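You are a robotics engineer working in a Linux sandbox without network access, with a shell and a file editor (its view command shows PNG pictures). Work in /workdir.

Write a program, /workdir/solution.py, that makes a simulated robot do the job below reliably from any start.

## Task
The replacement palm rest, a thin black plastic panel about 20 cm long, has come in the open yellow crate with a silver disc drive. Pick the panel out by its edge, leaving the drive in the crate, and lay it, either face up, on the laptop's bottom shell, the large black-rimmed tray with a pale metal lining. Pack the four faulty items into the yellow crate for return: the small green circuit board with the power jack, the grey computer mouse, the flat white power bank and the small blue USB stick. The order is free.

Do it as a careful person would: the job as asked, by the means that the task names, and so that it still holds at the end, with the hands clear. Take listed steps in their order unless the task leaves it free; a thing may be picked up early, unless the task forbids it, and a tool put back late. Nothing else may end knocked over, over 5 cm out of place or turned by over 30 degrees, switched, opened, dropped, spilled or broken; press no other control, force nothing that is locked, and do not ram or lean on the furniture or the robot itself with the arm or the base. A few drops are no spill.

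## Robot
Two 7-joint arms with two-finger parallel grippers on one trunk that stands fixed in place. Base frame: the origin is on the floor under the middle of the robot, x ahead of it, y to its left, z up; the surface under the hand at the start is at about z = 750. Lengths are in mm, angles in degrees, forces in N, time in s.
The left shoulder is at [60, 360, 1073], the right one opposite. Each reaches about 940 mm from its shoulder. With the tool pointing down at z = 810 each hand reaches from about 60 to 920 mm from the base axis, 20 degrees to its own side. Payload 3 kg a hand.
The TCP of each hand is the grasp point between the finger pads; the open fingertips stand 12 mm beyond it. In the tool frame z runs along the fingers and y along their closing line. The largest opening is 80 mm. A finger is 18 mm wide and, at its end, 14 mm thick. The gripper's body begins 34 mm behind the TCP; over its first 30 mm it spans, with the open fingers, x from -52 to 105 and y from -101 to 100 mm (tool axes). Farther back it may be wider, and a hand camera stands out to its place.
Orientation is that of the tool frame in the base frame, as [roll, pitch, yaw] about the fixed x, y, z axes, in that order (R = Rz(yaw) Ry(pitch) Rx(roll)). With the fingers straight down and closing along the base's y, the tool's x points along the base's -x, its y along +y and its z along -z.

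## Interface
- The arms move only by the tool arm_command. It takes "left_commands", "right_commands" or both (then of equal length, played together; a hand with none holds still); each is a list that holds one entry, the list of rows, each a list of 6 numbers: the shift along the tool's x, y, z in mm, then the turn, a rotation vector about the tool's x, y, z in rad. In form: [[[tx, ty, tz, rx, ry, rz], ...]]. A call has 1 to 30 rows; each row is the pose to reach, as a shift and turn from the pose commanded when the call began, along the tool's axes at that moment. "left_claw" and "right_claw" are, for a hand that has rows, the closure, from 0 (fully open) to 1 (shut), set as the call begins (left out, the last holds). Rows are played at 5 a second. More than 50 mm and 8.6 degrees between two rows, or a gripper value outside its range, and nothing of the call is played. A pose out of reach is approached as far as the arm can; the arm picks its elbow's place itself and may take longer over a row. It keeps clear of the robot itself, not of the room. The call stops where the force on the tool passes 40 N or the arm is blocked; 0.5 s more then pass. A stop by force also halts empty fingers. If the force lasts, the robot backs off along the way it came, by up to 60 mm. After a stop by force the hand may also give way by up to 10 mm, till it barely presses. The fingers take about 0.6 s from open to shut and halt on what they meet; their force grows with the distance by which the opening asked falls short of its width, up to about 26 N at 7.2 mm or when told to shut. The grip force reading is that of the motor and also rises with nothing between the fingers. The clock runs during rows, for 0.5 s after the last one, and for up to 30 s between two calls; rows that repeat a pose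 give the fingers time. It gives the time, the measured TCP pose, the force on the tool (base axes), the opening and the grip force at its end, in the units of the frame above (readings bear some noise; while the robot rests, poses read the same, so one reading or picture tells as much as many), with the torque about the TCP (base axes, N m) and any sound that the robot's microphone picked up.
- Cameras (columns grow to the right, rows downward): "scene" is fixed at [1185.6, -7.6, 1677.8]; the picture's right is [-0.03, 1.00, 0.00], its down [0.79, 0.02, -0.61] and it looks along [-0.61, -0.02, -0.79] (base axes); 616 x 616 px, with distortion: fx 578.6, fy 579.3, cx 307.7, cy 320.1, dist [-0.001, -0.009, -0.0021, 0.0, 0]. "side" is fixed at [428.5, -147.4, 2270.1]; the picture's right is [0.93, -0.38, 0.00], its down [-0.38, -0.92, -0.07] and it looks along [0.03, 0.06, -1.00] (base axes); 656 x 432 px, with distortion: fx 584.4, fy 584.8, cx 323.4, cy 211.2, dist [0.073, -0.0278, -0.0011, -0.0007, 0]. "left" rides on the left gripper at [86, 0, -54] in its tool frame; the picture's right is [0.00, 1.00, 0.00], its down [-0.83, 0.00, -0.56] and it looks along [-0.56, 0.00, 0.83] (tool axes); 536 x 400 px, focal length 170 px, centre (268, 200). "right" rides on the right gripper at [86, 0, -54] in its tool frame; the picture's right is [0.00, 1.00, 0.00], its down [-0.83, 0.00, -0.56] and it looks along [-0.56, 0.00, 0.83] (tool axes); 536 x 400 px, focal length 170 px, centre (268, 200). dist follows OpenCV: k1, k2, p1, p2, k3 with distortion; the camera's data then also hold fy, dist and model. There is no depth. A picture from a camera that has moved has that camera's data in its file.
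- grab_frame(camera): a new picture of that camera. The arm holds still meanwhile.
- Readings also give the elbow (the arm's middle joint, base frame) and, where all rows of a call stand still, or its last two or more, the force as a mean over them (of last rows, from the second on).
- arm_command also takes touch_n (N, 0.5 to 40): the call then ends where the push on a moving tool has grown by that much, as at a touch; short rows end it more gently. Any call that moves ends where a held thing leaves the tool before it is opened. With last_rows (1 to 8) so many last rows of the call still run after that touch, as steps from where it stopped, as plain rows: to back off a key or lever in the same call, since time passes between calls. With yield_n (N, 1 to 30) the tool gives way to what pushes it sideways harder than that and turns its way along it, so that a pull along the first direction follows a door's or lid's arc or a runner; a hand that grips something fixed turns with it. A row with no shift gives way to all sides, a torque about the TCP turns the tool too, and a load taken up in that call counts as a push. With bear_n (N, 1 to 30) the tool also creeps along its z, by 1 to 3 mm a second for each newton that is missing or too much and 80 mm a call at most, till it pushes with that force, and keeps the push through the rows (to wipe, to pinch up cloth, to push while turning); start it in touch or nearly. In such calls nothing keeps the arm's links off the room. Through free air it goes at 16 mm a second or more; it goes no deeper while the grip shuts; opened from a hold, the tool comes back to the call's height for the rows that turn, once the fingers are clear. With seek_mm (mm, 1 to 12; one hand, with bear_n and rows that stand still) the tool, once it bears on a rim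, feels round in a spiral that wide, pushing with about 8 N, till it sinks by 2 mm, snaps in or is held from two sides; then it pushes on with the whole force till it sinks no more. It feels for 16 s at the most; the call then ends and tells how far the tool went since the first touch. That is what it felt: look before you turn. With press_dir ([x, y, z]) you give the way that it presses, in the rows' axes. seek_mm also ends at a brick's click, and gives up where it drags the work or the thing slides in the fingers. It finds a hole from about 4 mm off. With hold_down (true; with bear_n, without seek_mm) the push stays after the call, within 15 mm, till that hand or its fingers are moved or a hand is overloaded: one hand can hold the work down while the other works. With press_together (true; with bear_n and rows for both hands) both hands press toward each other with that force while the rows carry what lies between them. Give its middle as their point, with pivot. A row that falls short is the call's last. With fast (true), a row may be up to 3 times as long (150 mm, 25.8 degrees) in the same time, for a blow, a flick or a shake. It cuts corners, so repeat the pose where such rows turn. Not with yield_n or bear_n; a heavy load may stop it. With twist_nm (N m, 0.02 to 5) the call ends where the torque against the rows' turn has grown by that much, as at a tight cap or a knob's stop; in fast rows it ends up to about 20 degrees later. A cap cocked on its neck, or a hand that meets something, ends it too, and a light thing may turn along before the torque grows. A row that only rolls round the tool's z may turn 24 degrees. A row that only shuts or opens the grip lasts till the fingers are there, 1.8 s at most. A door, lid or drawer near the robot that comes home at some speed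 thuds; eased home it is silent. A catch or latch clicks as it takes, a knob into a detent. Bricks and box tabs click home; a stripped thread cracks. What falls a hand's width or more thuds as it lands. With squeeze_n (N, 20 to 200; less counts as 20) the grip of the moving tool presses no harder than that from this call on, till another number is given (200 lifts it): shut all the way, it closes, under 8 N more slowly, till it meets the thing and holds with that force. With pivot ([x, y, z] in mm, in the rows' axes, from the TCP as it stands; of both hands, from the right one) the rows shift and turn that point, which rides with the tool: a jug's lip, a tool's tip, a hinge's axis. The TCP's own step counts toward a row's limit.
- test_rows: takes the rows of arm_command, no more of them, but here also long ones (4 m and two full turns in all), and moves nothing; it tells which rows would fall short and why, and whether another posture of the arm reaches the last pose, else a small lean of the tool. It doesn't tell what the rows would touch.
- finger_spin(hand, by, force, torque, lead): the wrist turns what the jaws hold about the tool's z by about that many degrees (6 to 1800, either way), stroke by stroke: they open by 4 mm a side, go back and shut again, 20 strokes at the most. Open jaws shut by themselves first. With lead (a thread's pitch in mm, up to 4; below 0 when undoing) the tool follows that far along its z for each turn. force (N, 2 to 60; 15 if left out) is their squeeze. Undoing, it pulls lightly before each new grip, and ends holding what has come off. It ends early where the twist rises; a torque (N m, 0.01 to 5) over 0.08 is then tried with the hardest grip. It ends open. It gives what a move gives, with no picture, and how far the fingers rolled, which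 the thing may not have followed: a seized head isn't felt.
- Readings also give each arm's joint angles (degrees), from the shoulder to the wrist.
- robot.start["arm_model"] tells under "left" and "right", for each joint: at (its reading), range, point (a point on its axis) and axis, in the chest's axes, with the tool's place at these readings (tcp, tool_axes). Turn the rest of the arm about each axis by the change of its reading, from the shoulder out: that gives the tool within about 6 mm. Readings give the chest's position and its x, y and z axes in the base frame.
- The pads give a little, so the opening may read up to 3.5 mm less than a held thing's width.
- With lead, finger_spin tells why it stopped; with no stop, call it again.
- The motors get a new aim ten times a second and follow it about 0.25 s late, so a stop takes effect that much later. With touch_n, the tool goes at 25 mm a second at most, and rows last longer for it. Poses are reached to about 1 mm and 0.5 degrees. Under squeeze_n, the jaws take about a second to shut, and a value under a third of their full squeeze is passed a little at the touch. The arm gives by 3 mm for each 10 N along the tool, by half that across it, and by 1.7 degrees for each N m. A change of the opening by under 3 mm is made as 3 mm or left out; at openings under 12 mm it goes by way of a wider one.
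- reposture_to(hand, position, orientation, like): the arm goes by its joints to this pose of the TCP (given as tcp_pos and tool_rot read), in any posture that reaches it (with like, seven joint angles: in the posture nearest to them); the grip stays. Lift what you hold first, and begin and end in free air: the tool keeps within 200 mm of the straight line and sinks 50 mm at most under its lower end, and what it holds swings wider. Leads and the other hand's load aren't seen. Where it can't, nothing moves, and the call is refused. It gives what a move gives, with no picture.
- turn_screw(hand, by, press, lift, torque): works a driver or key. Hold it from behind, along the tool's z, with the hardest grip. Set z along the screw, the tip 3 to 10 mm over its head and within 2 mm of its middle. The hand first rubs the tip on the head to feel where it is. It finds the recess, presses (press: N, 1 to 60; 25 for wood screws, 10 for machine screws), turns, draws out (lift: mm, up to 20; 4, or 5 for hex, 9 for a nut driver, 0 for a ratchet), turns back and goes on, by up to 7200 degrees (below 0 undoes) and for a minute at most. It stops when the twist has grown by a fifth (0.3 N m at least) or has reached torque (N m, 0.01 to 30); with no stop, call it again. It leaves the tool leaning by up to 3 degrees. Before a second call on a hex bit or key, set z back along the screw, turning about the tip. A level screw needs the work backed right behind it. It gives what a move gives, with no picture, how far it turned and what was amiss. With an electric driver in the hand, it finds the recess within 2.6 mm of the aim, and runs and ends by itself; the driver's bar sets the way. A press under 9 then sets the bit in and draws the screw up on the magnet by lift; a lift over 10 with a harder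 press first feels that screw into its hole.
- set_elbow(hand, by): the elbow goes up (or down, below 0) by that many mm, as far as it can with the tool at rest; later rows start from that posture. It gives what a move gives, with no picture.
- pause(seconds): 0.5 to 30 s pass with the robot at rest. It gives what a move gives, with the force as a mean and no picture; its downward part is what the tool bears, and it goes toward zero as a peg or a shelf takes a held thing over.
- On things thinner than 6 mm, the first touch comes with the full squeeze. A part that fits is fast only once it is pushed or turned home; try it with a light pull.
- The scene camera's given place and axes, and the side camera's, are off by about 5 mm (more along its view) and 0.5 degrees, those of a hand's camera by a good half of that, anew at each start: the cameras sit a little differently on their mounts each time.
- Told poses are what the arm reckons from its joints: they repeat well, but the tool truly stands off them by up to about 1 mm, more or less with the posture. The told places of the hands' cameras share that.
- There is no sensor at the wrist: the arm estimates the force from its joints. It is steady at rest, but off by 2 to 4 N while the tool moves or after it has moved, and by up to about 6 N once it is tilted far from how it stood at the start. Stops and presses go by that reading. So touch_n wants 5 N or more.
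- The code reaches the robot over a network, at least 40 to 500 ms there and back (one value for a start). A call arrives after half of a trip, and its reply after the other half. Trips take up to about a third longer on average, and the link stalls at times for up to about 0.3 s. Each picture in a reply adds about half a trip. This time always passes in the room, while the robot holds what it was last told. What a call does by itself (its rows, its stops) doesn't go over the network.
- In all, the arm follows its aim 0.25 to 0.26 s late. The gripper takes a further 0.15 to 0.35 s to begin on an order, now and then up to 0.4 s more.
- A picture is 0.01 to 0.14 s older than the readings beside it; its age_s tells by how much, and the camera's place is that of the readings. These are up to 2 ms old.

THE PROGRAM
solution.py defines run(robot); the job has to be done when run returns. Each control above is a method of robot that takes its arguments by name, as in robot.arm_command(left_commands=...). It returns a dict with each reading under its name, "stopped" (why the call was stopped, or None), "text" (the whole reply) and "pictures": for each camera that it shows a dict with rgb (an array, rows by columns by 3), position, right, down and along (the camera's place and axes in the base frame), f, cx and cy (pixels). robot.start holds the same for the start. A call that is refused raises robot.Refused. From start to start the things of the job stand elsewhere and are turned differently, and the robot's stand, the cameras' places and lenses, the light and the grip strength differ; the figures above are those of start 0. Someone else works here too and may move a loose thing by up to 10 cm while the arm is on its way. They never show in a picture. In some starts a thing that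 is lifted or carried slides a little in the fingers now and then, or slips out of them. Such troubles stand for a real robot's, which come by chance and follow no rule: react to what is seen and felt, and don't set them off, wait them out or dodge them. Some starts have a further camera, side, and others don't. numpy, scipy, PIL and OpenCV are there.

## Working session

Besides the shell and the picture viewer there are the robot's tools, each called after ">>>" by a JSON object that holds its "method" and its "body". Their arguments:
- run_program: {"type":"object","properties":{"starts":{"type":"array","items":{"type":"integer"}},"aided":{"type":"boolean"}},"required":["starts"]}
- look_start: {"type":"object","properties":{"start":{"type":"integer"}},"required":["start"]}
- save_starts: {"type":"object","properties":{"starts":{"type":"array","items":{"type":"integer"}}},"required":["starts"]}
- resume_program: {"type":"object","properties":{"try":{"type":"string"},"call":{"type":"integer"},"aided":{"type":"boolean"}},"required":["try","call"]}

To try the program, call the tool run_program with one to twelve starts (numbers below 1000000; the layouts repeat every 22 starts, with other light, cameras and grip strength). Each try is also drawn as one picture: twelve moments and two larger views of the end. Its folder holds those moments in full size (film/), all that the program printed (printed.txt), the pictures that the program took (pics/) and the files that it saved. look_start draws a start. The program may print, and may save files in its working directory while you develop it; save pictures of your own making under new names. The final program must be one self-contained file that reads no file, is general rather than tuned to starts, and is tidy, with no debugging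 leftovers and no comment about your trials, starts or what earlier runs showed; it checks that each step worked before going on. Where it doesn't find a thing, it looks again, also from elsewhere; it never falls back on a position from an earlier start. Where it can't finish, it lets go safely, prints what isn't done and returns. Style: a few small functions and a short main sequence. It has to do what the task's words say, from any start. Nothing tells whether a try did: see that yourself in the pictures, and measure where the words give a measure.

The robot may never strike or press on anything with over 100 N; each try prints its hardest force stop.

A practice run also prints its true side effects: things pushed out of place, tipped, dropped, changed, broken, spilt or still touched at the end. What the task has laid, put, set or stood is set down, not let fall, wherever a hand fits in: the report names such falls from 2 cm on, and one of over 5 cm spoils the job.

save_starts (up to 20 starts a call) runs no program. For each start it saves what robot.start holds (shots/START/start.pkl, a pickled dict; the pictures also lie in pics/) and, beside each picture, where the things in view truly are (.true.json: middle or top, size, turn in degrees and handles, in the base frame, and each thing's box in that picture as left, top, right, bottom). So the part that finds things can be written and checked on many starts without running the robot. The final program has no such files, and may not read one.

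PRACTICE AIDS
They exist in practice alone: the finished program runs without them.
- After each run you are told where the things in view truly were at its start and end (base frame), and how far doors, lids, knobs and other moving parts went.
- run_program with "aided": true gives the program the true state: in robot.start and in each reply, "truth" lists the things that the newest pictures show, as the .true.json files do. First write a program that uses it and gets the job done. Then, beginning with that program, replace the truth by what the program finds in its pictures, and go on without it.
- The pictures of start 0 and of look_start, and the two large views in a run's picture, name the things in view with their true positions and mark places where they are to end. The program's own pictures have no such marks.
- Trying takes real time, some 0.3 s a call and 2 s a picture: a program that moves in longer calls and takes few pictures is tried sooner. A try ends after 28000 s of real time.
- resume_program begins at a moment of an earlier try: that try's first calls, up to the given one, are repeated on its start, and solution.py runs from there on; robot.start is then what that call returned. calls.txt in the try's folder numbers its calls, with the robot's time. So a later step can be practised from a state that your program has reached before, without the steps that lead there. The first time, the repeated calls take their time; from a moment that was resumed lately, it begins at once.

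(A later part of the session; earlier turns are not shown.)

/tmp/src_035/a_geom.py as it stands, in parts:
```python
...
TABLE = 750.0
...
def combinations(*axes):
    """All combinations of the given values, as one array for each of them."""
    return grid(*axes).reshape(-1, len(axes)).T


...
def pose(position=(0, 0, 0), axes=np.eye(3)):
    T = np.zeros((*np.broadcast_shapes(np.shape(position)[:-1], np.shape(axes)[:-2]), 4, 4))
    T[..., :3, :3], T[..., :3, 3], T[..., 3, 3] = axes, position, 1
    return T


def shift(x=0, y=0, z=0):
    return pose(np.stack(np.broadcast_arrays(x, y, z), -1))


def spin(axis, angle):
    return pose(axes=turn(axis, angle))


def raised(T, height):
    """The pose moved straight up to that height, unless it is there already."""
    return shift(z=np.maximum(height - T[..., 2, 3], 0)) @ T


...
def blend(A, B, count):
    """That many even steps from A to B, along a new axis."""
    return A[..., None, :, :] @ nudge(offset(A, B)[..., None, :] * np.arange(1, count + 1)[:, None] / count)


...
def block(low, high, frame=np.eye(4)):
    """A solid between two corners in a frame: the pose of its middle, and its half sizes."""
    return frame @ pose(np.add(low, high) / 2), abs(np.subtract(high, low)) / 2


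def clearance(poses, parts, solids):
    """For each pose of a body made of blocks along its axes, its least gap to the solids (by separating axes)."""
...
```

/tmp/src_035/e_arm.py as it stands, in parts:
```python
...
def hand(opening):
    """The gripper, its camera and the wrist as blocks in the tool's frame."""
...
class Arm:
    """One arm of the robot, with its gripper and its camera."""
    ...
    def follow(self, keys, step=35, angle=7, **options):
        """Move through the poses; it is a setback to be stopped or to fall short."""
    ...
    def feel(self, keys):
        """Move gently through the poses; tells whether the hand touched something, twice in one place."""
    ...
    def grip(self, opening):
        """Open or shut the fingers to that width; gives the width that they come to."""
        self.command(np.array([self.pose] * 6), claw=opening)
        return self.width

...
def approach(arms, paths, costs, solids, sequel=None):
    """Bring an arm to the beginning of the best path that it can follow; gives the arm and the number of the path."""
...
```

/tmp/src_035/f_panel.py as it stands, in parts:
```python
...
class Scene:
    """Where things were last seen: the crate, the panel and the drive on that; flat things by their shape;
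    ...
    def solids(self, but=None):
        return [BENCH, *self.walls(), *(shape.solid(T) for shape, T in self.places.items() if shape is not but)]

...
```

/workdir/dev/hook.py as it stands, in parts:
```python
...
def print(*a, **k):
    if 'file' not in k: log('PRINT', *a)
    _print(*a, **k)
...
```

View /workdir/runs/037_start208/film.png

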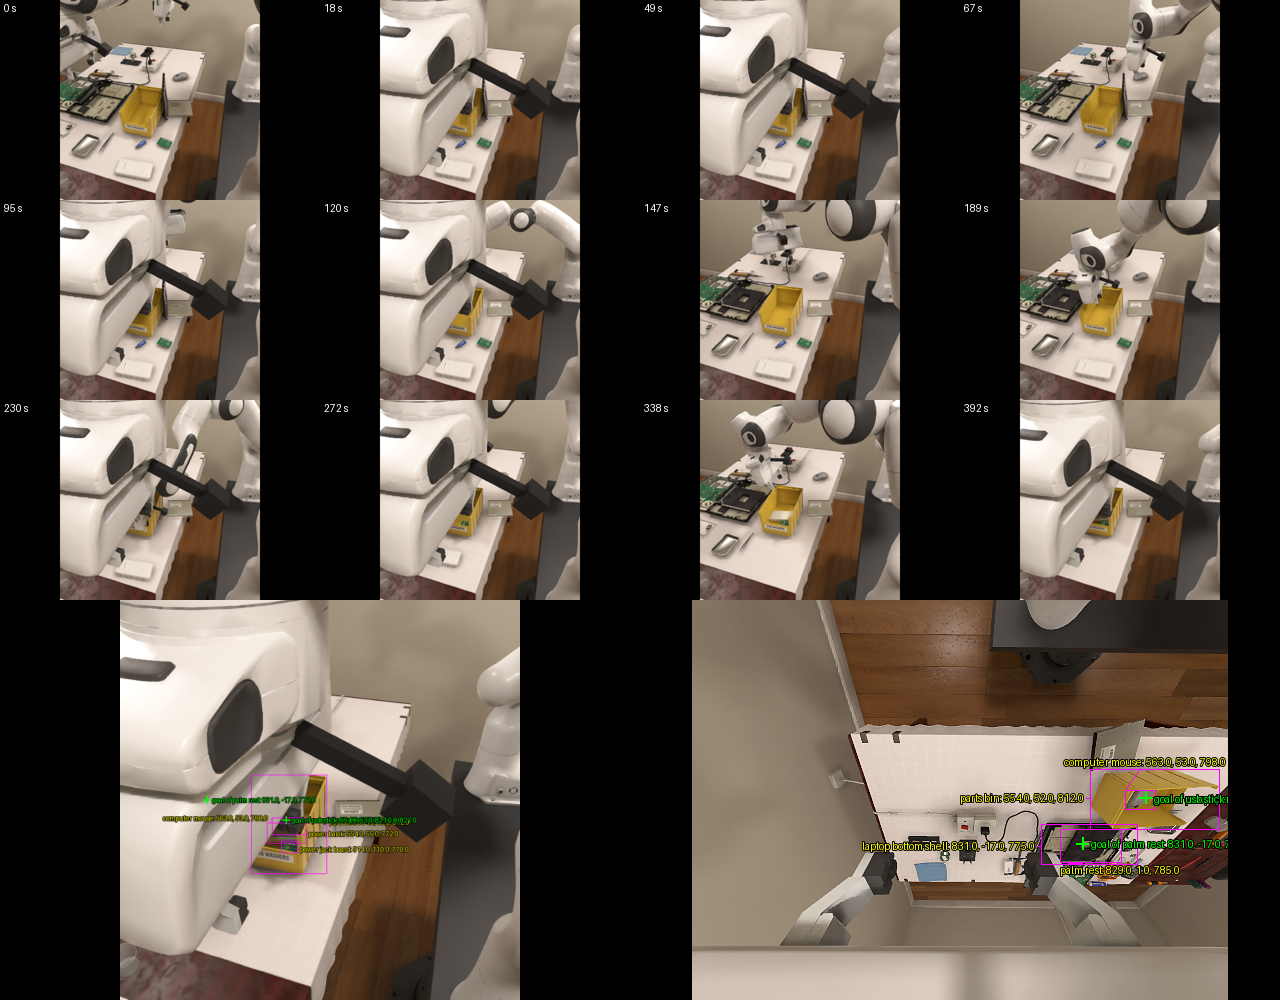

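```bash
cd /workdir; cat src/f_panel.py
```

```text
# ---------------------------------------------------------------- what is known of the bench

@dataclass
class Scene:
    """Where things were last seen: the crate, the panel and the drive on that; flat things by their shape;
    and what is in or beside the crate, as solids in its frame."""
    crate: np.ndarray = None
    panel: np.ndarray = None
    drive: np.ndarray = None
    places: dict = field(default_factory=dict)
    packed: dict = field(default_factory=dict)
    beside: list = field(default_factory=list)
    panel_taken: bool = False

    def walls(self):
        return [block(low, high, self.crate) for low, high in CRATE_WALLS + self.beside]

    def solids(self, but=None):
        return [BENCH, *self.walls(), *(shape.solid(T) for shape, T in self.places.items() if shape is not but)]

    def clutter(self):
        """The part of the bench level with the shell, where tools and parts stand about."""
        return [block([T[0, 3] - 165, -1500, TABLE], [1500, 1500, TABLE + 47]) for shape, T in self.places.items() if shape is SHELL]

    def gap(self, points):
        """How far each point is from the crate's walls, as seen from above."""
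        return np.min([norm((abs(apply(inv(T), points)) - half)[..., :2].clip(0), axis=-1) for T, half in self.walls()], 0)

    def in_crate(self, points):
        return np.all(abs(apply(inv(self.crate), points))[..., :2] < [CRATE_X, CRATE_Y], -1)

    def outside(self, points):
        return ~self.in_crate(points)

    def panel_is_laid(self):
        return abs(self.panel[2, 2]) > 0.98 and np.all(abs(offset(self.places[SHELL], self.panel)[:3]) < [62, 35, 60])


# ---------------------------------------------------------------- the panel

# A frame on each edge of the panel, x pointing out and z out of the lipped face; then the same from the plain face.
# Along the first stands a row of clips, which the drive can't slide over.
EDGES = spin(Z, 90.0 * np.arange(4)) @ shift([PANEL_X, PANEL_Y] * 2)
EDGES = np.concatenate([EDGES, EDGES @ shift(z=PANEL_THICK) @ spin(X, 180)])
# Across the crate, height and tilt of the panel's lower edge, as the drive is eased down the far wall to the floor.
RAMP = np.array([(59, 150, 0), (59, 120, 8), (59, 100, 14), (58, 86, 20), (54, 60, 33), (49, 35, 46), (42, 10, 56), (0, 7, 70), (-40, 7, 80), (-40, 150, 80)])
# The same for first shoving the foot of a drive that already stands in the crate to the far wall.
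SHOVE = (50, 7, 52)
# The strips between the panel's window and its edges that the fingers can span: direction, middle and width.
STRIPS = [(0, 63, -11, 51), (180, 58, 11, 61), (270, 68, 5, 66)]
PANEL_OPENING, SHELL_FLOOR, CARRY = 32, 22, 1100
SHELL_PARTS = [([-168, -118, 0], [168, 118, SHELL_FLOOR]), *(([x, -118, 0], [x + 6, 118, 35]) for x in (-168, 162)),
               *(([-168, y, 0], [168, y + 6, 35]) for y in (-118, 112))]


def ramp(crate, edge, wall, keys=RAMP, swing=0):
    """The panel's poses on the ramp; with a swing it starts out turned toward one end of the crate, to spare the arm's reach."""
    across, height, tilt = keys.T
    skew = np.interp(tilt, [0, 25], [swing, 0])
    foot = shift(across - 1.5 * abs(skew), -swing * (edge % 2), height + 0.6 * abs(skew)) @ spin(Z, skew) @ spin(Y, tilt)
    return crate @ spin(Z, wall) @ foot @ inv(EDGES[edge])


def way_out(keys, edge):
    """The last of the ramp's poses; over the lipped edge the panel leaves corner last, to pass the drive's eject button."""
    if edge % 4 != 1:
        return [*keys]
    corner = pose([*PANEL_OUTLINE[2], 0])
    askew = shift(6) @ corner @ spin(Z, -14) @ inv(corner)
    return [*keys[:-1], shift(z=30) @ keys[-2] @ askew, keys[-1] @ askew]


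def panel_routes(scene):
    """Ways to take the panel away and leave the drive: each as the panel's key poses and a cost."""
    crate, panel = scene.crate, scene.panel
    edges = inv(crate) @ panel @ EDGES
    upward = np.nonzero(edges[:, 2, 2] > 0)[0]
    if abs(panel[2, 2]) > 0.9:
        if scene.drive is None:
            return [([panel, shift(z=60) @ panel], 0)]
        routes = []
        for edge, wall, swing, lift in itertools.product(upward[upward > 0], (0, 180), (0, -18, 18), (22, 70, 120)):
            keys, lifted = way_out(ramp(crate, edge, wall, swing=swing), edge), shift(z=lift) @ panel
            cost = 0.08 * lift + 0.03 * norm(offset(panel, keys[0])[3:]) + (3, 6, 3, 0)[edge % 4] + 0.4 * abs(swing)
            if clearance(path_through(keys, 20, 6), PANEL, scene.walls()).min() > 2:
                routes.append(([panel, lifted, raised(keys[0], lifted[2, 3]), *keys], cost))
        return routes
    edge = upward[edges[upward, 2, 3].argmin()]
    foot, wall = edges[edge, :3, 3], 180 * (edges[edge, 0, 0] < 0)
    if scene.in_crate(apply(crate, foot)):
        keys = RAMP[-2:].copy() if scene.drive is None else np.vstack([SHOVE, RAMP[-3:]])
        keys[:, 1] = keys[:, 1].clip(foot[2])
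        return [([panel, shift(z=3) @ panel, *way_out(ramp(crate, edge, wall, keys), edge)], 0)]
    slope = -(crate @ edges[edge])[:3, 0]
    return [([panel, pose(10 * unit(slope + Z)) @ panel, pose(160 / slope[2] * slope) @ panel], 0)]


def panel_grips():
    """Pinches all round the panel's edge, as tool poses in its frame, and their costs."""
    edge, along, angle, depth, roll = combinations(range(4), np.arange(-90, 91, 15), np.arange(-60, 61, 10), [11, 20], [-90, 90])
    grips = EDGES[edge.astype(int)] @ shift(-depth, along, PANEL_THICK / 2) @ spin(Z, angle) @ spin(Y, -90) @ spin(Z, roll)
    pads = np.float32(apply(grips, [[-8, 0, -2], [8, 0, -2], [0, 0, 10]])[..., :2])
    inside = np.array([[cv2.pointPolygonTest(np.float32(PANEL_OUTLINE), point, True) for point in pad] for pad in pads]).min(1)
    good = (inside > 3) & (clearance(grips, hand(PANEL_OPENING), PANEL) > 5)
    return grips[good], (0.06 * abs(along) + 0.08 * abs(angle) + 0.5 * (9 - inside).clip(0) + 0.3 * (depth - 11))[good]


def panel_paths(scene, grips):
    """Tool paths that come down beside the panel, pinch it and take it away, with their costs and the numbers of their grips."""
    near = scene.panel @ grips @ shift(z=-40)
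    inward = np.concatenate([raised(near, HIGH)[:, None], blend(raised(near, HIGH), near, 8), blend(near, scene.panel @ grips, 3)], 1)
    load = [] if scene.drive is None else [DRIVE.solid(scene.drive)]
    way_in = clearance(inward, hand(PANEL_OPENING - 4), scene.solids() + load).min(1)
    paths, costs, holds = [], [], []
    for keys, cost in panel_routes(scene):
        outward, room = path_through(keys, 25, 8)[None] @ grips[:, None], way_in.copy()
        for poses in outward.swapaxes(0, 1)[::-1]:
            free = room > 2
            room[free] = np.minimum(room[free], clearance(poses[free], hand(PANEL_THICK), scene.solids()))
        for n in np.nonzero(room > 2)[0]:
            paths.append(np.concatenate([inward[n], outward[n]]))
            costs.append(cost + 1.5 * (10 - min(room[n], 10)))
            holds.append(n)
    return paths, costs, holds


def lay_paths(scene, grip):
    """Tool paths that stand the panel's far edge on the shell, lower its near edge on the open lower finger
    and draw that out, ever steeper; and their costs."""
    far = (EDGES[:4, :3, 0] @ grip[:3, 2]).argmax()
    face, yaw, aside, tilt, skew = combinations([0, 4], [0, 90, 180, 270], [0, -45, 45], [30, 40], [0, -25, 25])
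    depth, held = 2 * (PANEL_X, PANEL_Y)[far % 2], inv(EDGES[far + face.astype(int)]) @ grip
    foot, down = scene.places[SHELL] @ shift(aside, 0, SHELL_FLOOR) @ spin(Z, yaw) @ shift(depth / 2 - 4), -np.sign(held[:, 2, 1])
    standing, tip = foot @ spin(Y, tilt) @ held, shift(0, 40 * down, 12)
    low, out = (foot @ shift(under - depth, held[:, 1, 3].clip(-70, 70), 25) @ spin(Z, skew) @ spin(Y, 90 + pitch) @ spin(Z, -90 * down)
                for under, pitch in ((18, 55), (-22, 78)))
    way_down = np.concatenate([raised(standing, CARRY)[:, None], blend(raised(standing, CARRY), standing, 10)], 1)
    release = np.concatenate([blend(standing @ tip, low, 8), blend(low, out, 4), blend(out, shift(z=70) @ out, 2)], 1) @ inv(tip)[:, None]
    room = np.minimum(clearance(way_down, hand(PANEL_THICK), scene.solids()).min(1), clearance(release, hand(80), scene.solids(but=SHELL)).min(1))
    costs = 0.22 * abs(aside) + 0.3 * (tilt - 30) + 2 * (yaw % 180 > 0) + 0.15 * abs(skew) + (15 - room).clip(0)
    return np.concatenate([way_down, release], 1), np.where(room > 3, costs, np.inf)


def take_panel(arms, scene):
    """Pinch the panel's edge so that it can be laid down later, and take it away from the crate and the drive; gives the arm and its grip."""
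    @functools.cache
    def laying(arm, hold):
        ways = best_ways([arm], *lay_paths(scene, grips[hold]), scene.solids())
        return max(ways[0][0] - 10, 0) if ways else np.inf

    grips, grip_costs = panel_grips()
    paths, costs, holds = panel_paths(scene, grips)
    arm, n = approach(arms, paths, costs + grip_costs[holds], scene.solids(), lambda arm, n: laying(arm, holds[n]))
    path, arm.way_back = paths[n], None
    arm.grip(PANEL_OPENING)
    arm.follow([path[7]])
    if arm.feel(path[8:12:3]):
        raise Setback('something is in the way to the panel')
    if not 5 < arm.grip(0) < 16:
        raise Setback('the fingers missed the panel')
    scene.panel_taken = True
    arm.follow(path[12:], 13, 2.5)
    return arm, grips[holds[n]]


def lay_panel(arm, scene, grip):
    paths, costs = lay_paths(scene, grip)
    path = paths[approach([arm], paths, costs, scene.solids())[1]]
    arm.follow([shift(z=45) @ path[10]])
    arm.feel([shift(z=-4) @ path[10]])
    if arm.width < 5:
        raise Slip('the panel slipped out')
    arm.grip(80)
    arm.follow(path[11:], 8, 3)


def shift_paths(scene):
    """Tool paths that take the lying panel by a strip between its edge and its window and lay it in the middle of the shell;
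    with their costs and the strip's width."""
    shell, face = scene.places[SHELL], np.sign(scene.panel[2, 2])
    solids = scene.solids(but=SHELL) + [block(low, high, shell) for low, high in SHELL_PARTS]
    paths, costs, widths = [], [], []
    for (side, out, along, width), roll, pitch, yaw in itertools.product(STRIPS, (90, 270), (-15, 0, 15, 30, 42), (0, 180)):
        grip = shift(out, along * face, 7 * abs(np.sin(np.radians(pitch))) - 3) @ spin(Z, roll) @ DOWN @ spin(Y, pitch) @ shift(z=-12)
        start = scene.panel @ shift(z=PANEL_THICK / 2) @ spin(Z, side) @ spin(X, 90 - 90 * face) @ grip
        end, near = shell @ shift(z=SHELL_FLOOR + 2) @ spin(Z, yaw) @ grip, pose(35 * face * scene.panel[:3, 2]) @ start
        keys = np.array([raised(near, HOVER), near, start, shift(z=100) @ start, shift(z=130) @ end, shift(z=30) @ end, end])
        paths.append(np.concatenate([keys[:1], *blend(keys[:-1], keys[1:], 6)]))
        room = clearance(paths[-1][:-6], hand(80), solids).min()
        costs.append(0.3 * width + 0.15 * abs(pitch) - 3 * min(room, 6) if room > -5 else np.inf)
        widths.append(width)
    return paths, costs, widths


def shift_panel(arms, scene):
    paths, costs, widths = shift_paths(scene)
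    arm, n = approach(arms, paths, costs, scene.solids())
    _, near, start, *carry, end = paths[n][::6]
    arm.follow([near])
    arm.feel([start])
    arm.way_back = paths[n][:11:-1]
    if abs(arm.grip(0) - widths[n]) > 8:
        raise Setback('the fingers missed the panel')
    arm.follow(carry, 20, 5)
    arm.feel([end])
    arm.grip(min(arm.width + 16, 80))
    arm.follow([shift(z=40) @ arm.pose, raised(arm.pose, HOVER)], 20)
    arm.grip(80)


def prop_drive(arms, scene):
    """Where the drive leans on the panel outside the crate, push its foot in so far that the crate's wall will hold it up."""
    x, y, _ = apply(inv(scene.crate), scene.drive[:3, 3])
    wall = scene.crate @ shift(np.sign(x) * CRATE_X, y) @ spin(Z, 180 * (x > 0))
    lean = np.array([20, 15, 10])
    starts, ends = (wall @ shift(-out, 0, 7) @ DOWN @ spin(Y, -lean) @ shift(z=-12) for out in (135, 72))
    tops = raised(starts, HOVER + 50)
    scene.beside = [([np.sign(x) * CRATE_X, y - 75, 0], [np.sign(x) * (CRATE_X + 65), y + 75, CRATE_RIM - 10])]
    arm, n = approach(arms, np.concatenate([tops[:, None], blend(tops, starts, 9), blend(starts, ends, 3)], 1), 3 * (20 - lean), scene.solids())
    arm.grip(0)
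    arm.follow([shift(z=25) @ starts[n]])
    arm.feel([starts[n]])
    arm.feel([ends[n]])
    arm.follow([starts[n], tops[n]], 20)
    arm.grip(80)
```

```bash
cd /workdir; dev/lg 035_start169 | grep -v ' arm [lr] \| rep [lr] ' | sed -n 1,50p; cat runs/037_start208/pics/*_scene.true.json 2>/dev/null | head -c 600; ls shots | head -30
```

```text
 13.8 17 #9 camera_mount [-3.6 -0.8 -2.6 0. 0. -0. ]
 30.7 35 #18 camera_mount [ 0.5 0.4 1.5 0. 0. -0.1]
 30.7 40 #18 find_crate (([ 432.8, -190. , 750. , 0. , 0. , 179.3]), (21.3), ([435, -191, 812], 179, 0))
 30.7 44 #18 find_shape ('shell', ([731., -64., 750., 90.]), 0.66, ([731, -67, 775], 90, 0), 'pic', 6)
 30.7 51 #18 find_shape ('USB stick', ([468.9, 87.1, 750. , 175. ]), 0.75, ([478, 86, 754], -5, 0), 'pic', 6)
 30.7 57 #18 find_shape ('circuit board', ([352.6, 271.2, 750. , 131. ]), 0.86, ([356, 270, 757], 132, 0), 'pic', 6)
 30.7 59 #18 find_shape ('power bank', ([331.7, 445.5, 750. , 51. ]), 0.98, ([334, 444, 757], -39, 0), 'pic', 6)
 30.7 61 #18 find_shape ('mouse', ([ 441.2, -394.6, 750. , 35. ]), 0.61, ([442, -394, 769], -55, 0), 'pic', 6)
 30.7 63 #18 find_shape ('drive', ([ 333.6, -360.8, 750. , -90.7]), 0.28, ([309, -109, 809], 179, 62), 'pic', 6)
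 68.5 107 #34 find_crate (([ 433.4, -190.4, 750. , 0. , 0. , 178.8]), (31.3), ([435, -191, 812], 179, 0))
 68.5 115 #34 find_panel (([323.8, -97.3, 833.4, -0.6, -57.6, -0.5]), (28.3), ([332, -98, 832], 179, 63))
 88.1 141 #40 find_panel (([323.4, -98.1, 833.4, -0.4, -57.1, -0.8]), (28.6), ([332, -98, 832], 179, 63))
 88.1 142 #40 find_shape ('drive', ([ 311.3, -107.9, 819.7, -0.8]), 0.37, ([309, -109, 809], 179, 62), 'pic', 14)
 88.1 142 #40 best_ways (3, 3, ((37.4), 0, 'left'))
 115.9 169 #47 truth moved palm rest [332, -98, 832] -> [341, -98, 836] 179.0 70
 115.9 169 #47 truth moved disc drive [309, -109, 809] -> [323, -110, 812] 179.0 70
 161.8 220 #67 find_crate (([ 433.5, -190.3, 750. , 0. , 0. , 178.8]), (31.9), ([435, -191, 812], 179, 0))
 161.8 223 #67 find_panel (([341.2, -97.3, 835.4, 2. , -71.4, -3. ]), (27.6), ([341, -98, 836], 179, 70))
 181.0 248 #73 find_panel (([341.1, -97.4, 835.4, 1.4, -71.4, -2.6]), (31.7), ([341, -98, 836], 179, 70))
 181.0 249 #73 find_shape ('drive', ([ 329.6, -110. , 809.5, -2.6]), 0.26, ([323, -110, 812], 179, 70), 'pic', 22)
 181.0 254 #73 best_ways (358, 36, ((1.5), 0, 'left'))
 211.7 290 #80 INHAND palm rest [-0.8 -2.3 77.4] tilt 71
 215.8 297 #81 truth moved disc drive [323, -110, 812] -> [328, -110, 810] 178.0 62
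 215.8 297 #81 INHAND palm rest [-0.8 -1.7 80. ] tilt 72
 215.8 297 #81 take_panel (([77.5, 0. ]), ([-1., 0.]))
 222.9 311 #84 truth moved palm rest [732, -87, 1050] -> [734, -85, 877] -90.0 40
 225.8 317 #85 truth moved palm rest [734, -85, 877] -> [735, -88, 833] -88.0 37
 225.8 317 #85 INHAND palm rest [-2.4 -3.7 79.9] tilt 37
 229.6 322 #86 truth moved palm rest [735, -88, 833] -> [735, -78, 818] -88.0 26
 233.4 327 #87 truth moved palm rest [735, -78, 818] -> [733, -81, 786] -87.0 2
 240.2 335 #91 find_flat_panel (([738., -78., 779., 3.]), 0.8, ([733, -81, 786], -87, 2), 'pic', 23)
 260.9 354 #100 find_crate (([ 435.8, -190.2, 750. , 0. , 0. , 178.5]), (43.6), ([437, -191, 812], 179, 0))
 264.0 357 #102 find_shape ('drive', ([448.1, -83.4, 754. , -11.5]), 0.03, ([328, -110, 810], 178, 62), 'pic', 27)
 264.0 358 #102 find_shape ('drive', ([446.4, -83.6, 770. , -10.5]), 0.06, ([328, -110, 810], 178, 62), 'pic', 27)
 264.0 358 #102 find_shape ('drive', ([443.1, -83.5, 790. , -12.5]), 0.08, ([328, -110, 810], 178, 62), 'pic', 27)
 269.1 363 #104 find_shape ('drive', ([433. , -83. , 754. , -86.5]), 0.05, ([328, -110, 810], 178, 62), 'pic', 28)
 269.1 363 #104 find_shape ('drive', ([ 435. , -83.2, 770. , -177.5]), 0.07, ([328, -110, 810], 178, 62), 'pic', 28)
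 269.1 364 #104 find_shape ('drive', ([436.4, -89.1, 790. , -88.5]), 0.07, ([328, -110, 810], 178, 62), 'pic', 28)
 269.1 364 #104 see_packed ('drive', False)
 269.1 364 #104 PRINT The drive is not seen lying in the crate; it is left where it is.
 280.8 374 #108 find_shape ('USB stick', ([466.9, 87.1, 750. , 174. ]), 0.82, ([478, 86, 754], -5, 0), 'pic', 29)
 280.8 374 #108 find_shape ('USB stick', ([470.8, 86.1, 750. , 176. ]), 0.61, ([478, 86, 754], -5, 0), 'pic', 29)
 280.8 376 #108 best_ways (560, 22, ((24.3), 19.1, 'left'))
 288.0 382 #111 find_shape ('USB stick', ([467.9, 87. , 750. , 175. ]), 0.78, ([478, 86, 754], -5, 0), 'pic', 30)
 295.7 387 #114 INHAND usb stick [-3.7 0.7 12.3] tilt 1
 295.7 387 #114 pick ('left', 18, ([ 13. , -0.3, -17.5, -46.6, -0.3, 173.8]))
 303.9 396 #117 fit_crate [1.8 0.1 0. 0. 0. 0.4] 47.4 [ 434. -190.2 178.8] ([437, -191, 812], 179, 0)
 311.4 404 #118 truth moved usb stick [450, -125, 924] -> [462, -124, 781] 178.0 30
 313.7 405 #119 truth moved usb stick [462, -124, 781] -> [453, -124, 758] 179.0 0
 322.5 413 #124 find_shape ('USB stick', ([ 459.5, -124.8, 754. , 177.7]), 0.84, ([453, -124, 758], 179, 0), 'pic', 32)
0
1
10
11
12
13
14
15
16
17
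18
19
2
20
21
22
23
24
25
26
27
28
29
3
30
31
32
33
34
35
```

```bash
cd /workdir; cat > dev/x_drive.py <<'E'

def run(robot):
    arms, scene = [Arm(robot, 'left'), Arm(robot, 'right')], Scene()
    arms[0].other, arms[1].other = arms[::-1]
    def show(tag, arm):
        print(tag, arm.pose[:3, 3].round(), arm.width, [(t['name'], t['centre'], t.get('yaw'), t.get('tilt')) for t in arm.state.get('truth', []) if t['name'] == 'disc drive'])
    scene.crate = shift(437, -191, TABLE) @ spin(Z, 179)
    D = shift(328, -110, 810) @ spin(Z, -2) @ spin(Y, -62)
    body = [block([-64, -63, -6.5], [64, 63, 6.5])]
    along, angle, roll = combinations([10, 25, 40, 50], [0, 20, 35, 50, 65], [-90, 90])
    grips = shift(along, 63 - 11, 0) @ spin(Z, 90 - angle) @ spin(Y, -90) @ spin(Z, roll)
    paths, costs = [], []
    for g in grips:
        near = D @ g @ shift(z=-40)
        for turnz in (0, 15, 30, 45):
            inside = shift(437 - 25, -191, 754 + 66 + 40 * np.sin(np.radians(turnz))) @ spin(Y, -80) @ spin(Z, -turnz)
            up = pose(170 * D[:3, 0]) @ D
            keys = np.array([raised(near, 1050), near, D @ g, up @ g, shift(z=150) @ inside @ g, inside @ g])
            P = np.concatenate([keys[:1], *blend(keys[:-1], keys[1:], 6)])
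            room = min(clearance(P[:13], hand(30), scene.solids()).min(), clearance(P[13:], hand(14), scene.solids()).min(), clearance(g[None], hand(30), body).min() + 2)
            paths.append(P); costs.append(0.2 * turnz - min(room, 8) if room > 1 else np.inf)
    print(np.isfinite(costs).sum())
    arm, n = approach(arms, paths, np.array(costs), scene.solids())
    P = paths[n][::6]
    arm.grip(30); arm.follow([P[1]]); arm.feel([P[2]]); arm.grip(0); show('grip', arm)
    arm.follow([P[3], P[4]], 15, 4); show('over', arm)
    arm.feel([shift(z=-15) @ P[5]]); show('down', arm)
    arm.grip(30); show('open', arm)
    arm.follow([arm.pose @ shift(z=-25), raised(arm.pose @ shift(z=-25), 1000)], 15); show('out', arm)
E
./mk src/*.py dev/x_drive.py
```

```text
(no output)
```

>>> {"method": "resume_program", "body": {"try": "035_start169", "call": 104, "aided": true}}

```text
start 169: the program crashed; ended at 270 s after 0 calls; force stops 0; side effects: none; picture: runs/038_start169/film.png
truly, at the start (base frame, mm): palm rest middle [332.0, -98.0, 832.0], turned 179.0 degrees; laptop bottom shell middle [731.0, -67.0, 775.0], turned 90.0 degrees; power bank middle [334.0, 444.0, 757.0], turned -39.0 degrees; parts bin middle [435.0, -191.0, 812.0], turned 179.0 degrees; power jack board middle [356.0, 270.0, 757.0], turned 132.0 degrees; computer mouse middle [442.0, -394.0, 769.0], turned -55.0 degrees; usb stick middle [478.0, 86.0, 754.0], turned -5.0 degrees; tweezers leg middle [552.0, 203.0, 754.0], turned to -0.0 degrees (shut 0.0, open 6.0); tweezers middle [558.0, 206.0, 754.0], turned 90.0 degrees; disc drive middle [309.0, -109.0, 809.0], turned 179.0 degrees; steel parts dish middle [630.0, 250.0, 759.0], turned 86.0 degrees; disc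 drive tray middle [307.0, -119.0, 804.0], slid to 0.0 (shut 0.0, open 95.0)
truly, at the end (base frame, mm): palm rest middle [733.0, -81.0, 786.0], turned -87.0 degrees; laptop bottom shell middle [731.0, -67.0, 775.0], turned 90.0 degrees; power bank middle [334.0, 444.0, 757.0], turned -39.0 degrees; parts bin middle [437.0, -191.0, 812.0], turned 179.0 degrees; power jack board middle [356.0, 270.0, 757.0], turned 132.0 degrees; computer mouse middle [442.0, -394.0, 769.0], turned -55.0 degrees; usb stick middle [478.0, 86.0, 754.0], turned -5.0 degrees; disc drive middle [328.0, -110.0, 810.0], turned 178.0 degrees; disc drive tray middle [326.0, -120.0, 805.0], slid to 0.0 (shut 0.0, open 95.0); laptop display middle [746.0, -81.0, 758.0], turned 90.0 degrees; soldering iron cord middle [732.0, -327.0, 777.0]; soldering iron plug middle [615.0, -520.0, 807.0], turned 90.0 degrees; display hinge rail middle [791.0, -265.0, 754.0], turned 177.0 degrees; tweezers middle [558.0, 206.0, 754.0], turned 90.0 degrees; tweezers leg middle [552.0, 203.0, 754.0], turned to -0.0 degrees (shut 0.0, open 6.0)
truly, parts that move: tweezers leg turns from 0 (shut) to 6 (open) degrees: -0 at the start, -0 to -0 on the way, -0 at the end; disc drive tray slides from 0 (shut) to 95 (open) mm: 0 at the start, 0 to 0 on the way, 0 at the end; multimeter dial turns from 0 (shut) to 120 (open) degrees: 0 at the start, 0 to 0 on the way, 0 at the end; bit case lid turns from 0 (shut) to 180 (open) degrees: 180 at the start, 180 to 180 on the way, 180 at the end; bench socket switch turns from -14 (shut) to 14 (open) degrees: -14 at the start, -14 to -14 on the way, -14 at the end; fan rotor turns from 0 (shut) to 360 (open) degrees: 0 at the start, 0 to 0 on the way, 0 at the end
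0
Traceback (most recent call last):
  File "solution.py", line 1352, in run
    arm, n = approach(arms, paths, np.array(costs), scene.solids())
             ~~~~~~~~^^^^^^^^^^^^^^^^^^^^^^^^^^^^^^^^^^^^^^^^^^^^^^
  File "solution.py", line 715, in approach
    raise NoWay('no arm can get there')
<run_path>.NoWay: no arm can get there
```

```bash
cd /workdir/dev; cat env.py; cat > t40.py <<'E'
from env import *
scene=Scene(); scene.crate = shift(437, -191, TABLE) @ spin(Z, 179)
D = shift(328, -110, 810) @ spin(Z, -2) @ spin(Y, -62)
body = [block([-64, -63, -6.5], [64, 63, 6.5])]
along, angle, roll = combinations([10, 25, 40, 50, 56], [0, 20, 35, 50, 65], [-90, 90])
grips = shift(along, 63 - 11, 0) @ spin(Z, 90 - angle) @ spin(Y, -90) @ spin(Z, roll)
for g,a,b,c in zip(grips,along,angle,roll):
    near = D @ g @ shift(z=-40)
    P=np.concatenate([blend(raised(near,1050),near,6),blend(near,D@g,4)])
    o=[]
    for turnz in (0,15,30,45):
        inside = shift(437 - 25, -191, 754 + 66 + 40 * np.sin(np.radians(turnz))) @ spin(Y, -80) @ spin(Z, -turnz)
        o.append(clearance((inside@g)[None],hand(14),scene.solids())[0])
    print(a,b,c,clearance(P,hand(30),scene.solids()).min().round(),clearance(g[None],hand(30),body).round(),np.round(o))
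E
python t40.py | awk 'NR%2==1'
```

```text
import sys,time,pickle,glob
from ds import data,T,sheet,boxsegs
import os
for f in sorted(glob.glob('/workdir/src/*.py')): exec(compile(open(f).read(),f,'exec'))
np.set_printoptions(precision=2,suppress=True,linewidth=200)
HANDS=("left","right"); inverse=inv
def views(D):
    m={h:camera_mount([v for v in D['views'] if v['hand']==h][:4]) for h in HANDS}
    V=[]
    for v in D['views']:
        w=View(v,m[v['hand']]); w.tag=v['tag']; w.hand=v['hand']; w.raw=v['rgb']; V.append(w)
    return V
def draw(v,items,c,r=100,s=3):
    u=v.project(np.asarray(c,float)).round(); M=np.array([[s,0,-(u[0]-r)*s],[0,s,-(u[1]-r)*s]],float)
    im=cv2.warpAffine(np.clip(v.rgb*210,0,255).astype(np.uint8),M,(2*r*s,2*r*s),flags=cv2.INTER_CUBIC)
    for pts,col in items:
        p=(v.project(pts)-u+r)*s; h=cv2.convexHull(p.astype(np.float32))
        cv2.polylines(im,[(h*16).astype(np.int32)],True,col,1,cv2.LINE_AA,4)
    return im
def shellT(t): return pose([*t['laptop bottom shell']['centre'][:2],785],turn(Z,90))
10.0 0.0 -90.0 -6.0 [8.] [-33. -26. -13.   8.]
10.0 20.0 -90.0 1.0 [8.] [-41. -15.  -6.  21.]
10.0 35.0 -90.0 3.0 [4.] [-35. -15.   4.  28.]
10.0 50.0 -90.0 4.0 [-6.] [-25. -15.  12.  29.]
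10.0 65.0 -90.0 4.0 [-17.] [-17.  -9.  15.  25.]
25.0 0.0 -90.0 1.0 [8.] [-33. -16.  -6.  19.]
25.0 20.0 -90.0 -1.0 [8.] [-31. -15.   8.  30.]
25.0 35.0 -90.0 -2.0 [4.] [-20. -12.  17.  31.]
25.0 50.0 -90.0 -2.0 [-3.] [-16.  -2.  25.  31.]
25.0 65.0 -90.0 -0.0 [-6.] [-17.   6.  28.  31.]
40.0 0.0 -90.0 1.0 [8.] [-29. -14.   7.  30.]
40.0 20.0 -90.0 -1.0 [8.] [-16.  -8.  21.  32.]
40.0 35.0 -90.0 -2.0 [8.] [-16.   2.  30.  33.]
40.0 50.0 -90.0 -2.0 [8.] [-16.  12.  31.  34.]
40.0 65.0 -90.0 -0.0 [8.] [-10.  20.  32.  33.]
50.0 0.0 -90.0 1.0 [8.] [-19. -14.  15.  37.]
50.0 20.0 -90.0 -1.0 [8.] [-16.   2.  29.  39.]
50.0 35.0 -90.0 -2.0 [8.] [-16.  12.  33.  40.]
50.0 50.0 -90.0 -2.0 [8.] [-10.  22.  33.  41.]
50.0 65.0 -90.0 -0.0 [8.] [-0. 30. 34. 39.]
56.0 0.0 -90.0 1.0 [8.] [-17. -11.  20.  41.]
56.0 20.0 -90.0 0.0 [8.] [-16.   7.  34.  43.]
56.0 35.0 -90.0 -1.0 [8.] [-14.  18.  34.  45.]
56.0 50.0 -90.0 -2.0 [8.] [-4. 28. 34. 45.]
56.0 65.0 -90.0 -0.0 [8.] [ 6. 33. 35. 44.]
```

```bash
cd /workdir; sed -i 's/63 - 11, 0/63 - 5, 0/; s/hand(30)/hand(26)/g; s/arm.grip(30); arm.follow/arm.grip(26); arm.follow/; s/if room > 1 else/if room > -1 else/' dev/x_drive.py; ./mk src/*.py dev/x_drive.py
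```

```text
(no output)
```

>>> {"method": "resume_program", "body": {"try": "035_start169", "call": 104, "aided": true}}

```text
start 169: the program ran to its end; ended at 306 s after 12 calls; force stops 0; side effects: disc drive was pushed out of place; picture: runs/039_start169/film.png
truly, at the start (base frame, mm): palm rest middle [332.0, -98.0, 832.0], turned 179.0 degrees; laptop bottom shell middle [731.0, -67.0, 775.0], turned 90.0 degrees; power bank middle [334.0, 444.0, 757.0], turned -39.0 degrees; parts bin middle [435.0, -191.0, 812.0], turned 179.0 degrees; power jack board middle [356.0, 270.0, 757.0], turned 132.0 degrees; computer mouse middle [442.0, -394.0, 769.0], turned -55.0 degrees; usb stick middle [478.0, 86.0, 754.0], turned -5.0 degrees; tweezers leg middle [552.0, 203.0, 754.0], turned to -0.0 degrees (shut 0.0, open 6.0); tweezers middle [558.0, 206.0, 754.0], turned 90.0 degrees; disc drive middle [309.0, -109.0, 809.0], turned 179.0 degrees; steel parts dish middle [630.0, 250.0, 759.0], turned 86.0 degrees; disc drive tray middle [307.0, -119.0, 804.0], slid to 0.0 (shut 0.0, open 95.0)
truly, at the end (base frame, mm): palm rest middle [733.0, -81.0, 786.0], turned -87.0 degrees; laptop bottom shell middle [731.0, -67.0, 775.0], turned 90.0 degrees; power bank middle [334.0, 444.0, 757.0], turned -39.0 degrees; parts bin middle [445.0, -191.0, 812.0], turned 178.0 degrees; power jack board middle [356.0, 270.0, 757.0], turned 132.0 degrees; computer mouse middle [442.0, -394.0, 769.0], turned -55.0 degrees; usb stick middle [478.0, 86.0, 754.0], turned -5.0 degrees; disc drive middle [442.0, -197.0, 760.0], turned 178.0 degrees; disc drive tray middle [436.0, -208.0, 759.0], slid to 0.0 (shut 0.0, open 95.0); laptop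 display middle [746.0, -81.0, 758.0], turned 90.0 degrees; soldering iron cord middle [732.0, -327.0, 777.0]; tweezers middle [558.0, 206.0, 754.0], turned 90.0 degrees; tweezers leg middle [552.0, 203.0, 754.0], turned to -0.0 degrees (shut 0.0, open 6.0)
truly, parts that move: tweezers leg turns from 0 (shut) to 6 (open) degrees: -0 at the start, -0 to -0 on the way, -0 at the end; disc drive tray slides from 0 (shut) to 95 (open) mm: 0 at the start, 0 to 0 on the way, 0 at the end
74
grip [354. -53. 854.] 12.6 [('disc drive', [328.0, -110.0, 810.0], 178.0, 62)]
over [ 422. -148. 1043.] 12.6 [('disc drive', [411.0, -191.0, 981.0], 124.0, 80)]
down [ 423. -147.  880.] 12.6 [('disc drive', [412.0, -199.0, 824.0], 150.0, 80)]
open [ 422. -147.  880.] 29.6 [('disc drive', [414.0, -198.0, 818.0], 178.0, 77)]
out [ 426. -144.  998.] 29.6 [('disc drive', [442.0, -197.0, 760.0], 178.0, 0)]
```

```bash
cd /workdir; ./mk src/*.py; cmp solution.py /tmp/final_037.py && echo same; cat dev/mont.py; ls runs/037_start200/pics | tail -4; python - <<'E'
import glob,cv2,numpy as np
ims=[]
for d in sorted(glob.glob('/workdir/runs/037_start*')):
    f=sorted(glob.glob(d+'/pics/*.png'))[-1]; im=cv2.imread(f); im=cv2.resize(im[40:330,118:418],None,fx=1.3,fy=1.3,interpolation=cv2.INTER_CUBIC)
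    cv2.putText(im,d[-3:],(5,22),0,0.8,(0,0,255),2); ims.append(im)
cv2.imwrite('/workdir/v/ends037.png',np.vstack([np.hstack(ims[i:i+4]) for i in range(0,12,4)]))
E
```

```text
same
import sys,cv2,numpy as np,glob
# usage: mont.py out cols scale files...
out,cols,sc=sys.argv[1],int(sys.argv[2]),float(sys.argv[3])
ims=[]
for f in sys.argv[4:]:
    im=cv2.imread(f); im=cv2.resize(im,None,fx=sc,fy=sc,interpolation=cv2.INTER_CUBIC if sc>1 else cv2.INTER_AREA)
    cv2.putText(im,f.split('/')[-1][:-4],(4,14),0,0.5,(0,0,255),1); ims.append(im)
H=max(i.shape[0] for i in ims);W=max(i.shape[1] for i in ims)
ims=[cv2.copyMakeBorder(i,0,H-i.shape[0],0,W-i.shape[1],0) for i in ims]
while len(ims)%cols: ims.append(ims[0]*0)
cv2.imwrite('/workdir/v/'+out+'.png',np.vstack([np.hstack(ims[i:i+cols]) for i in range(0,len(ims),cols)]))
176_right.json
176_right.png
184_right.json
184_right.png
```

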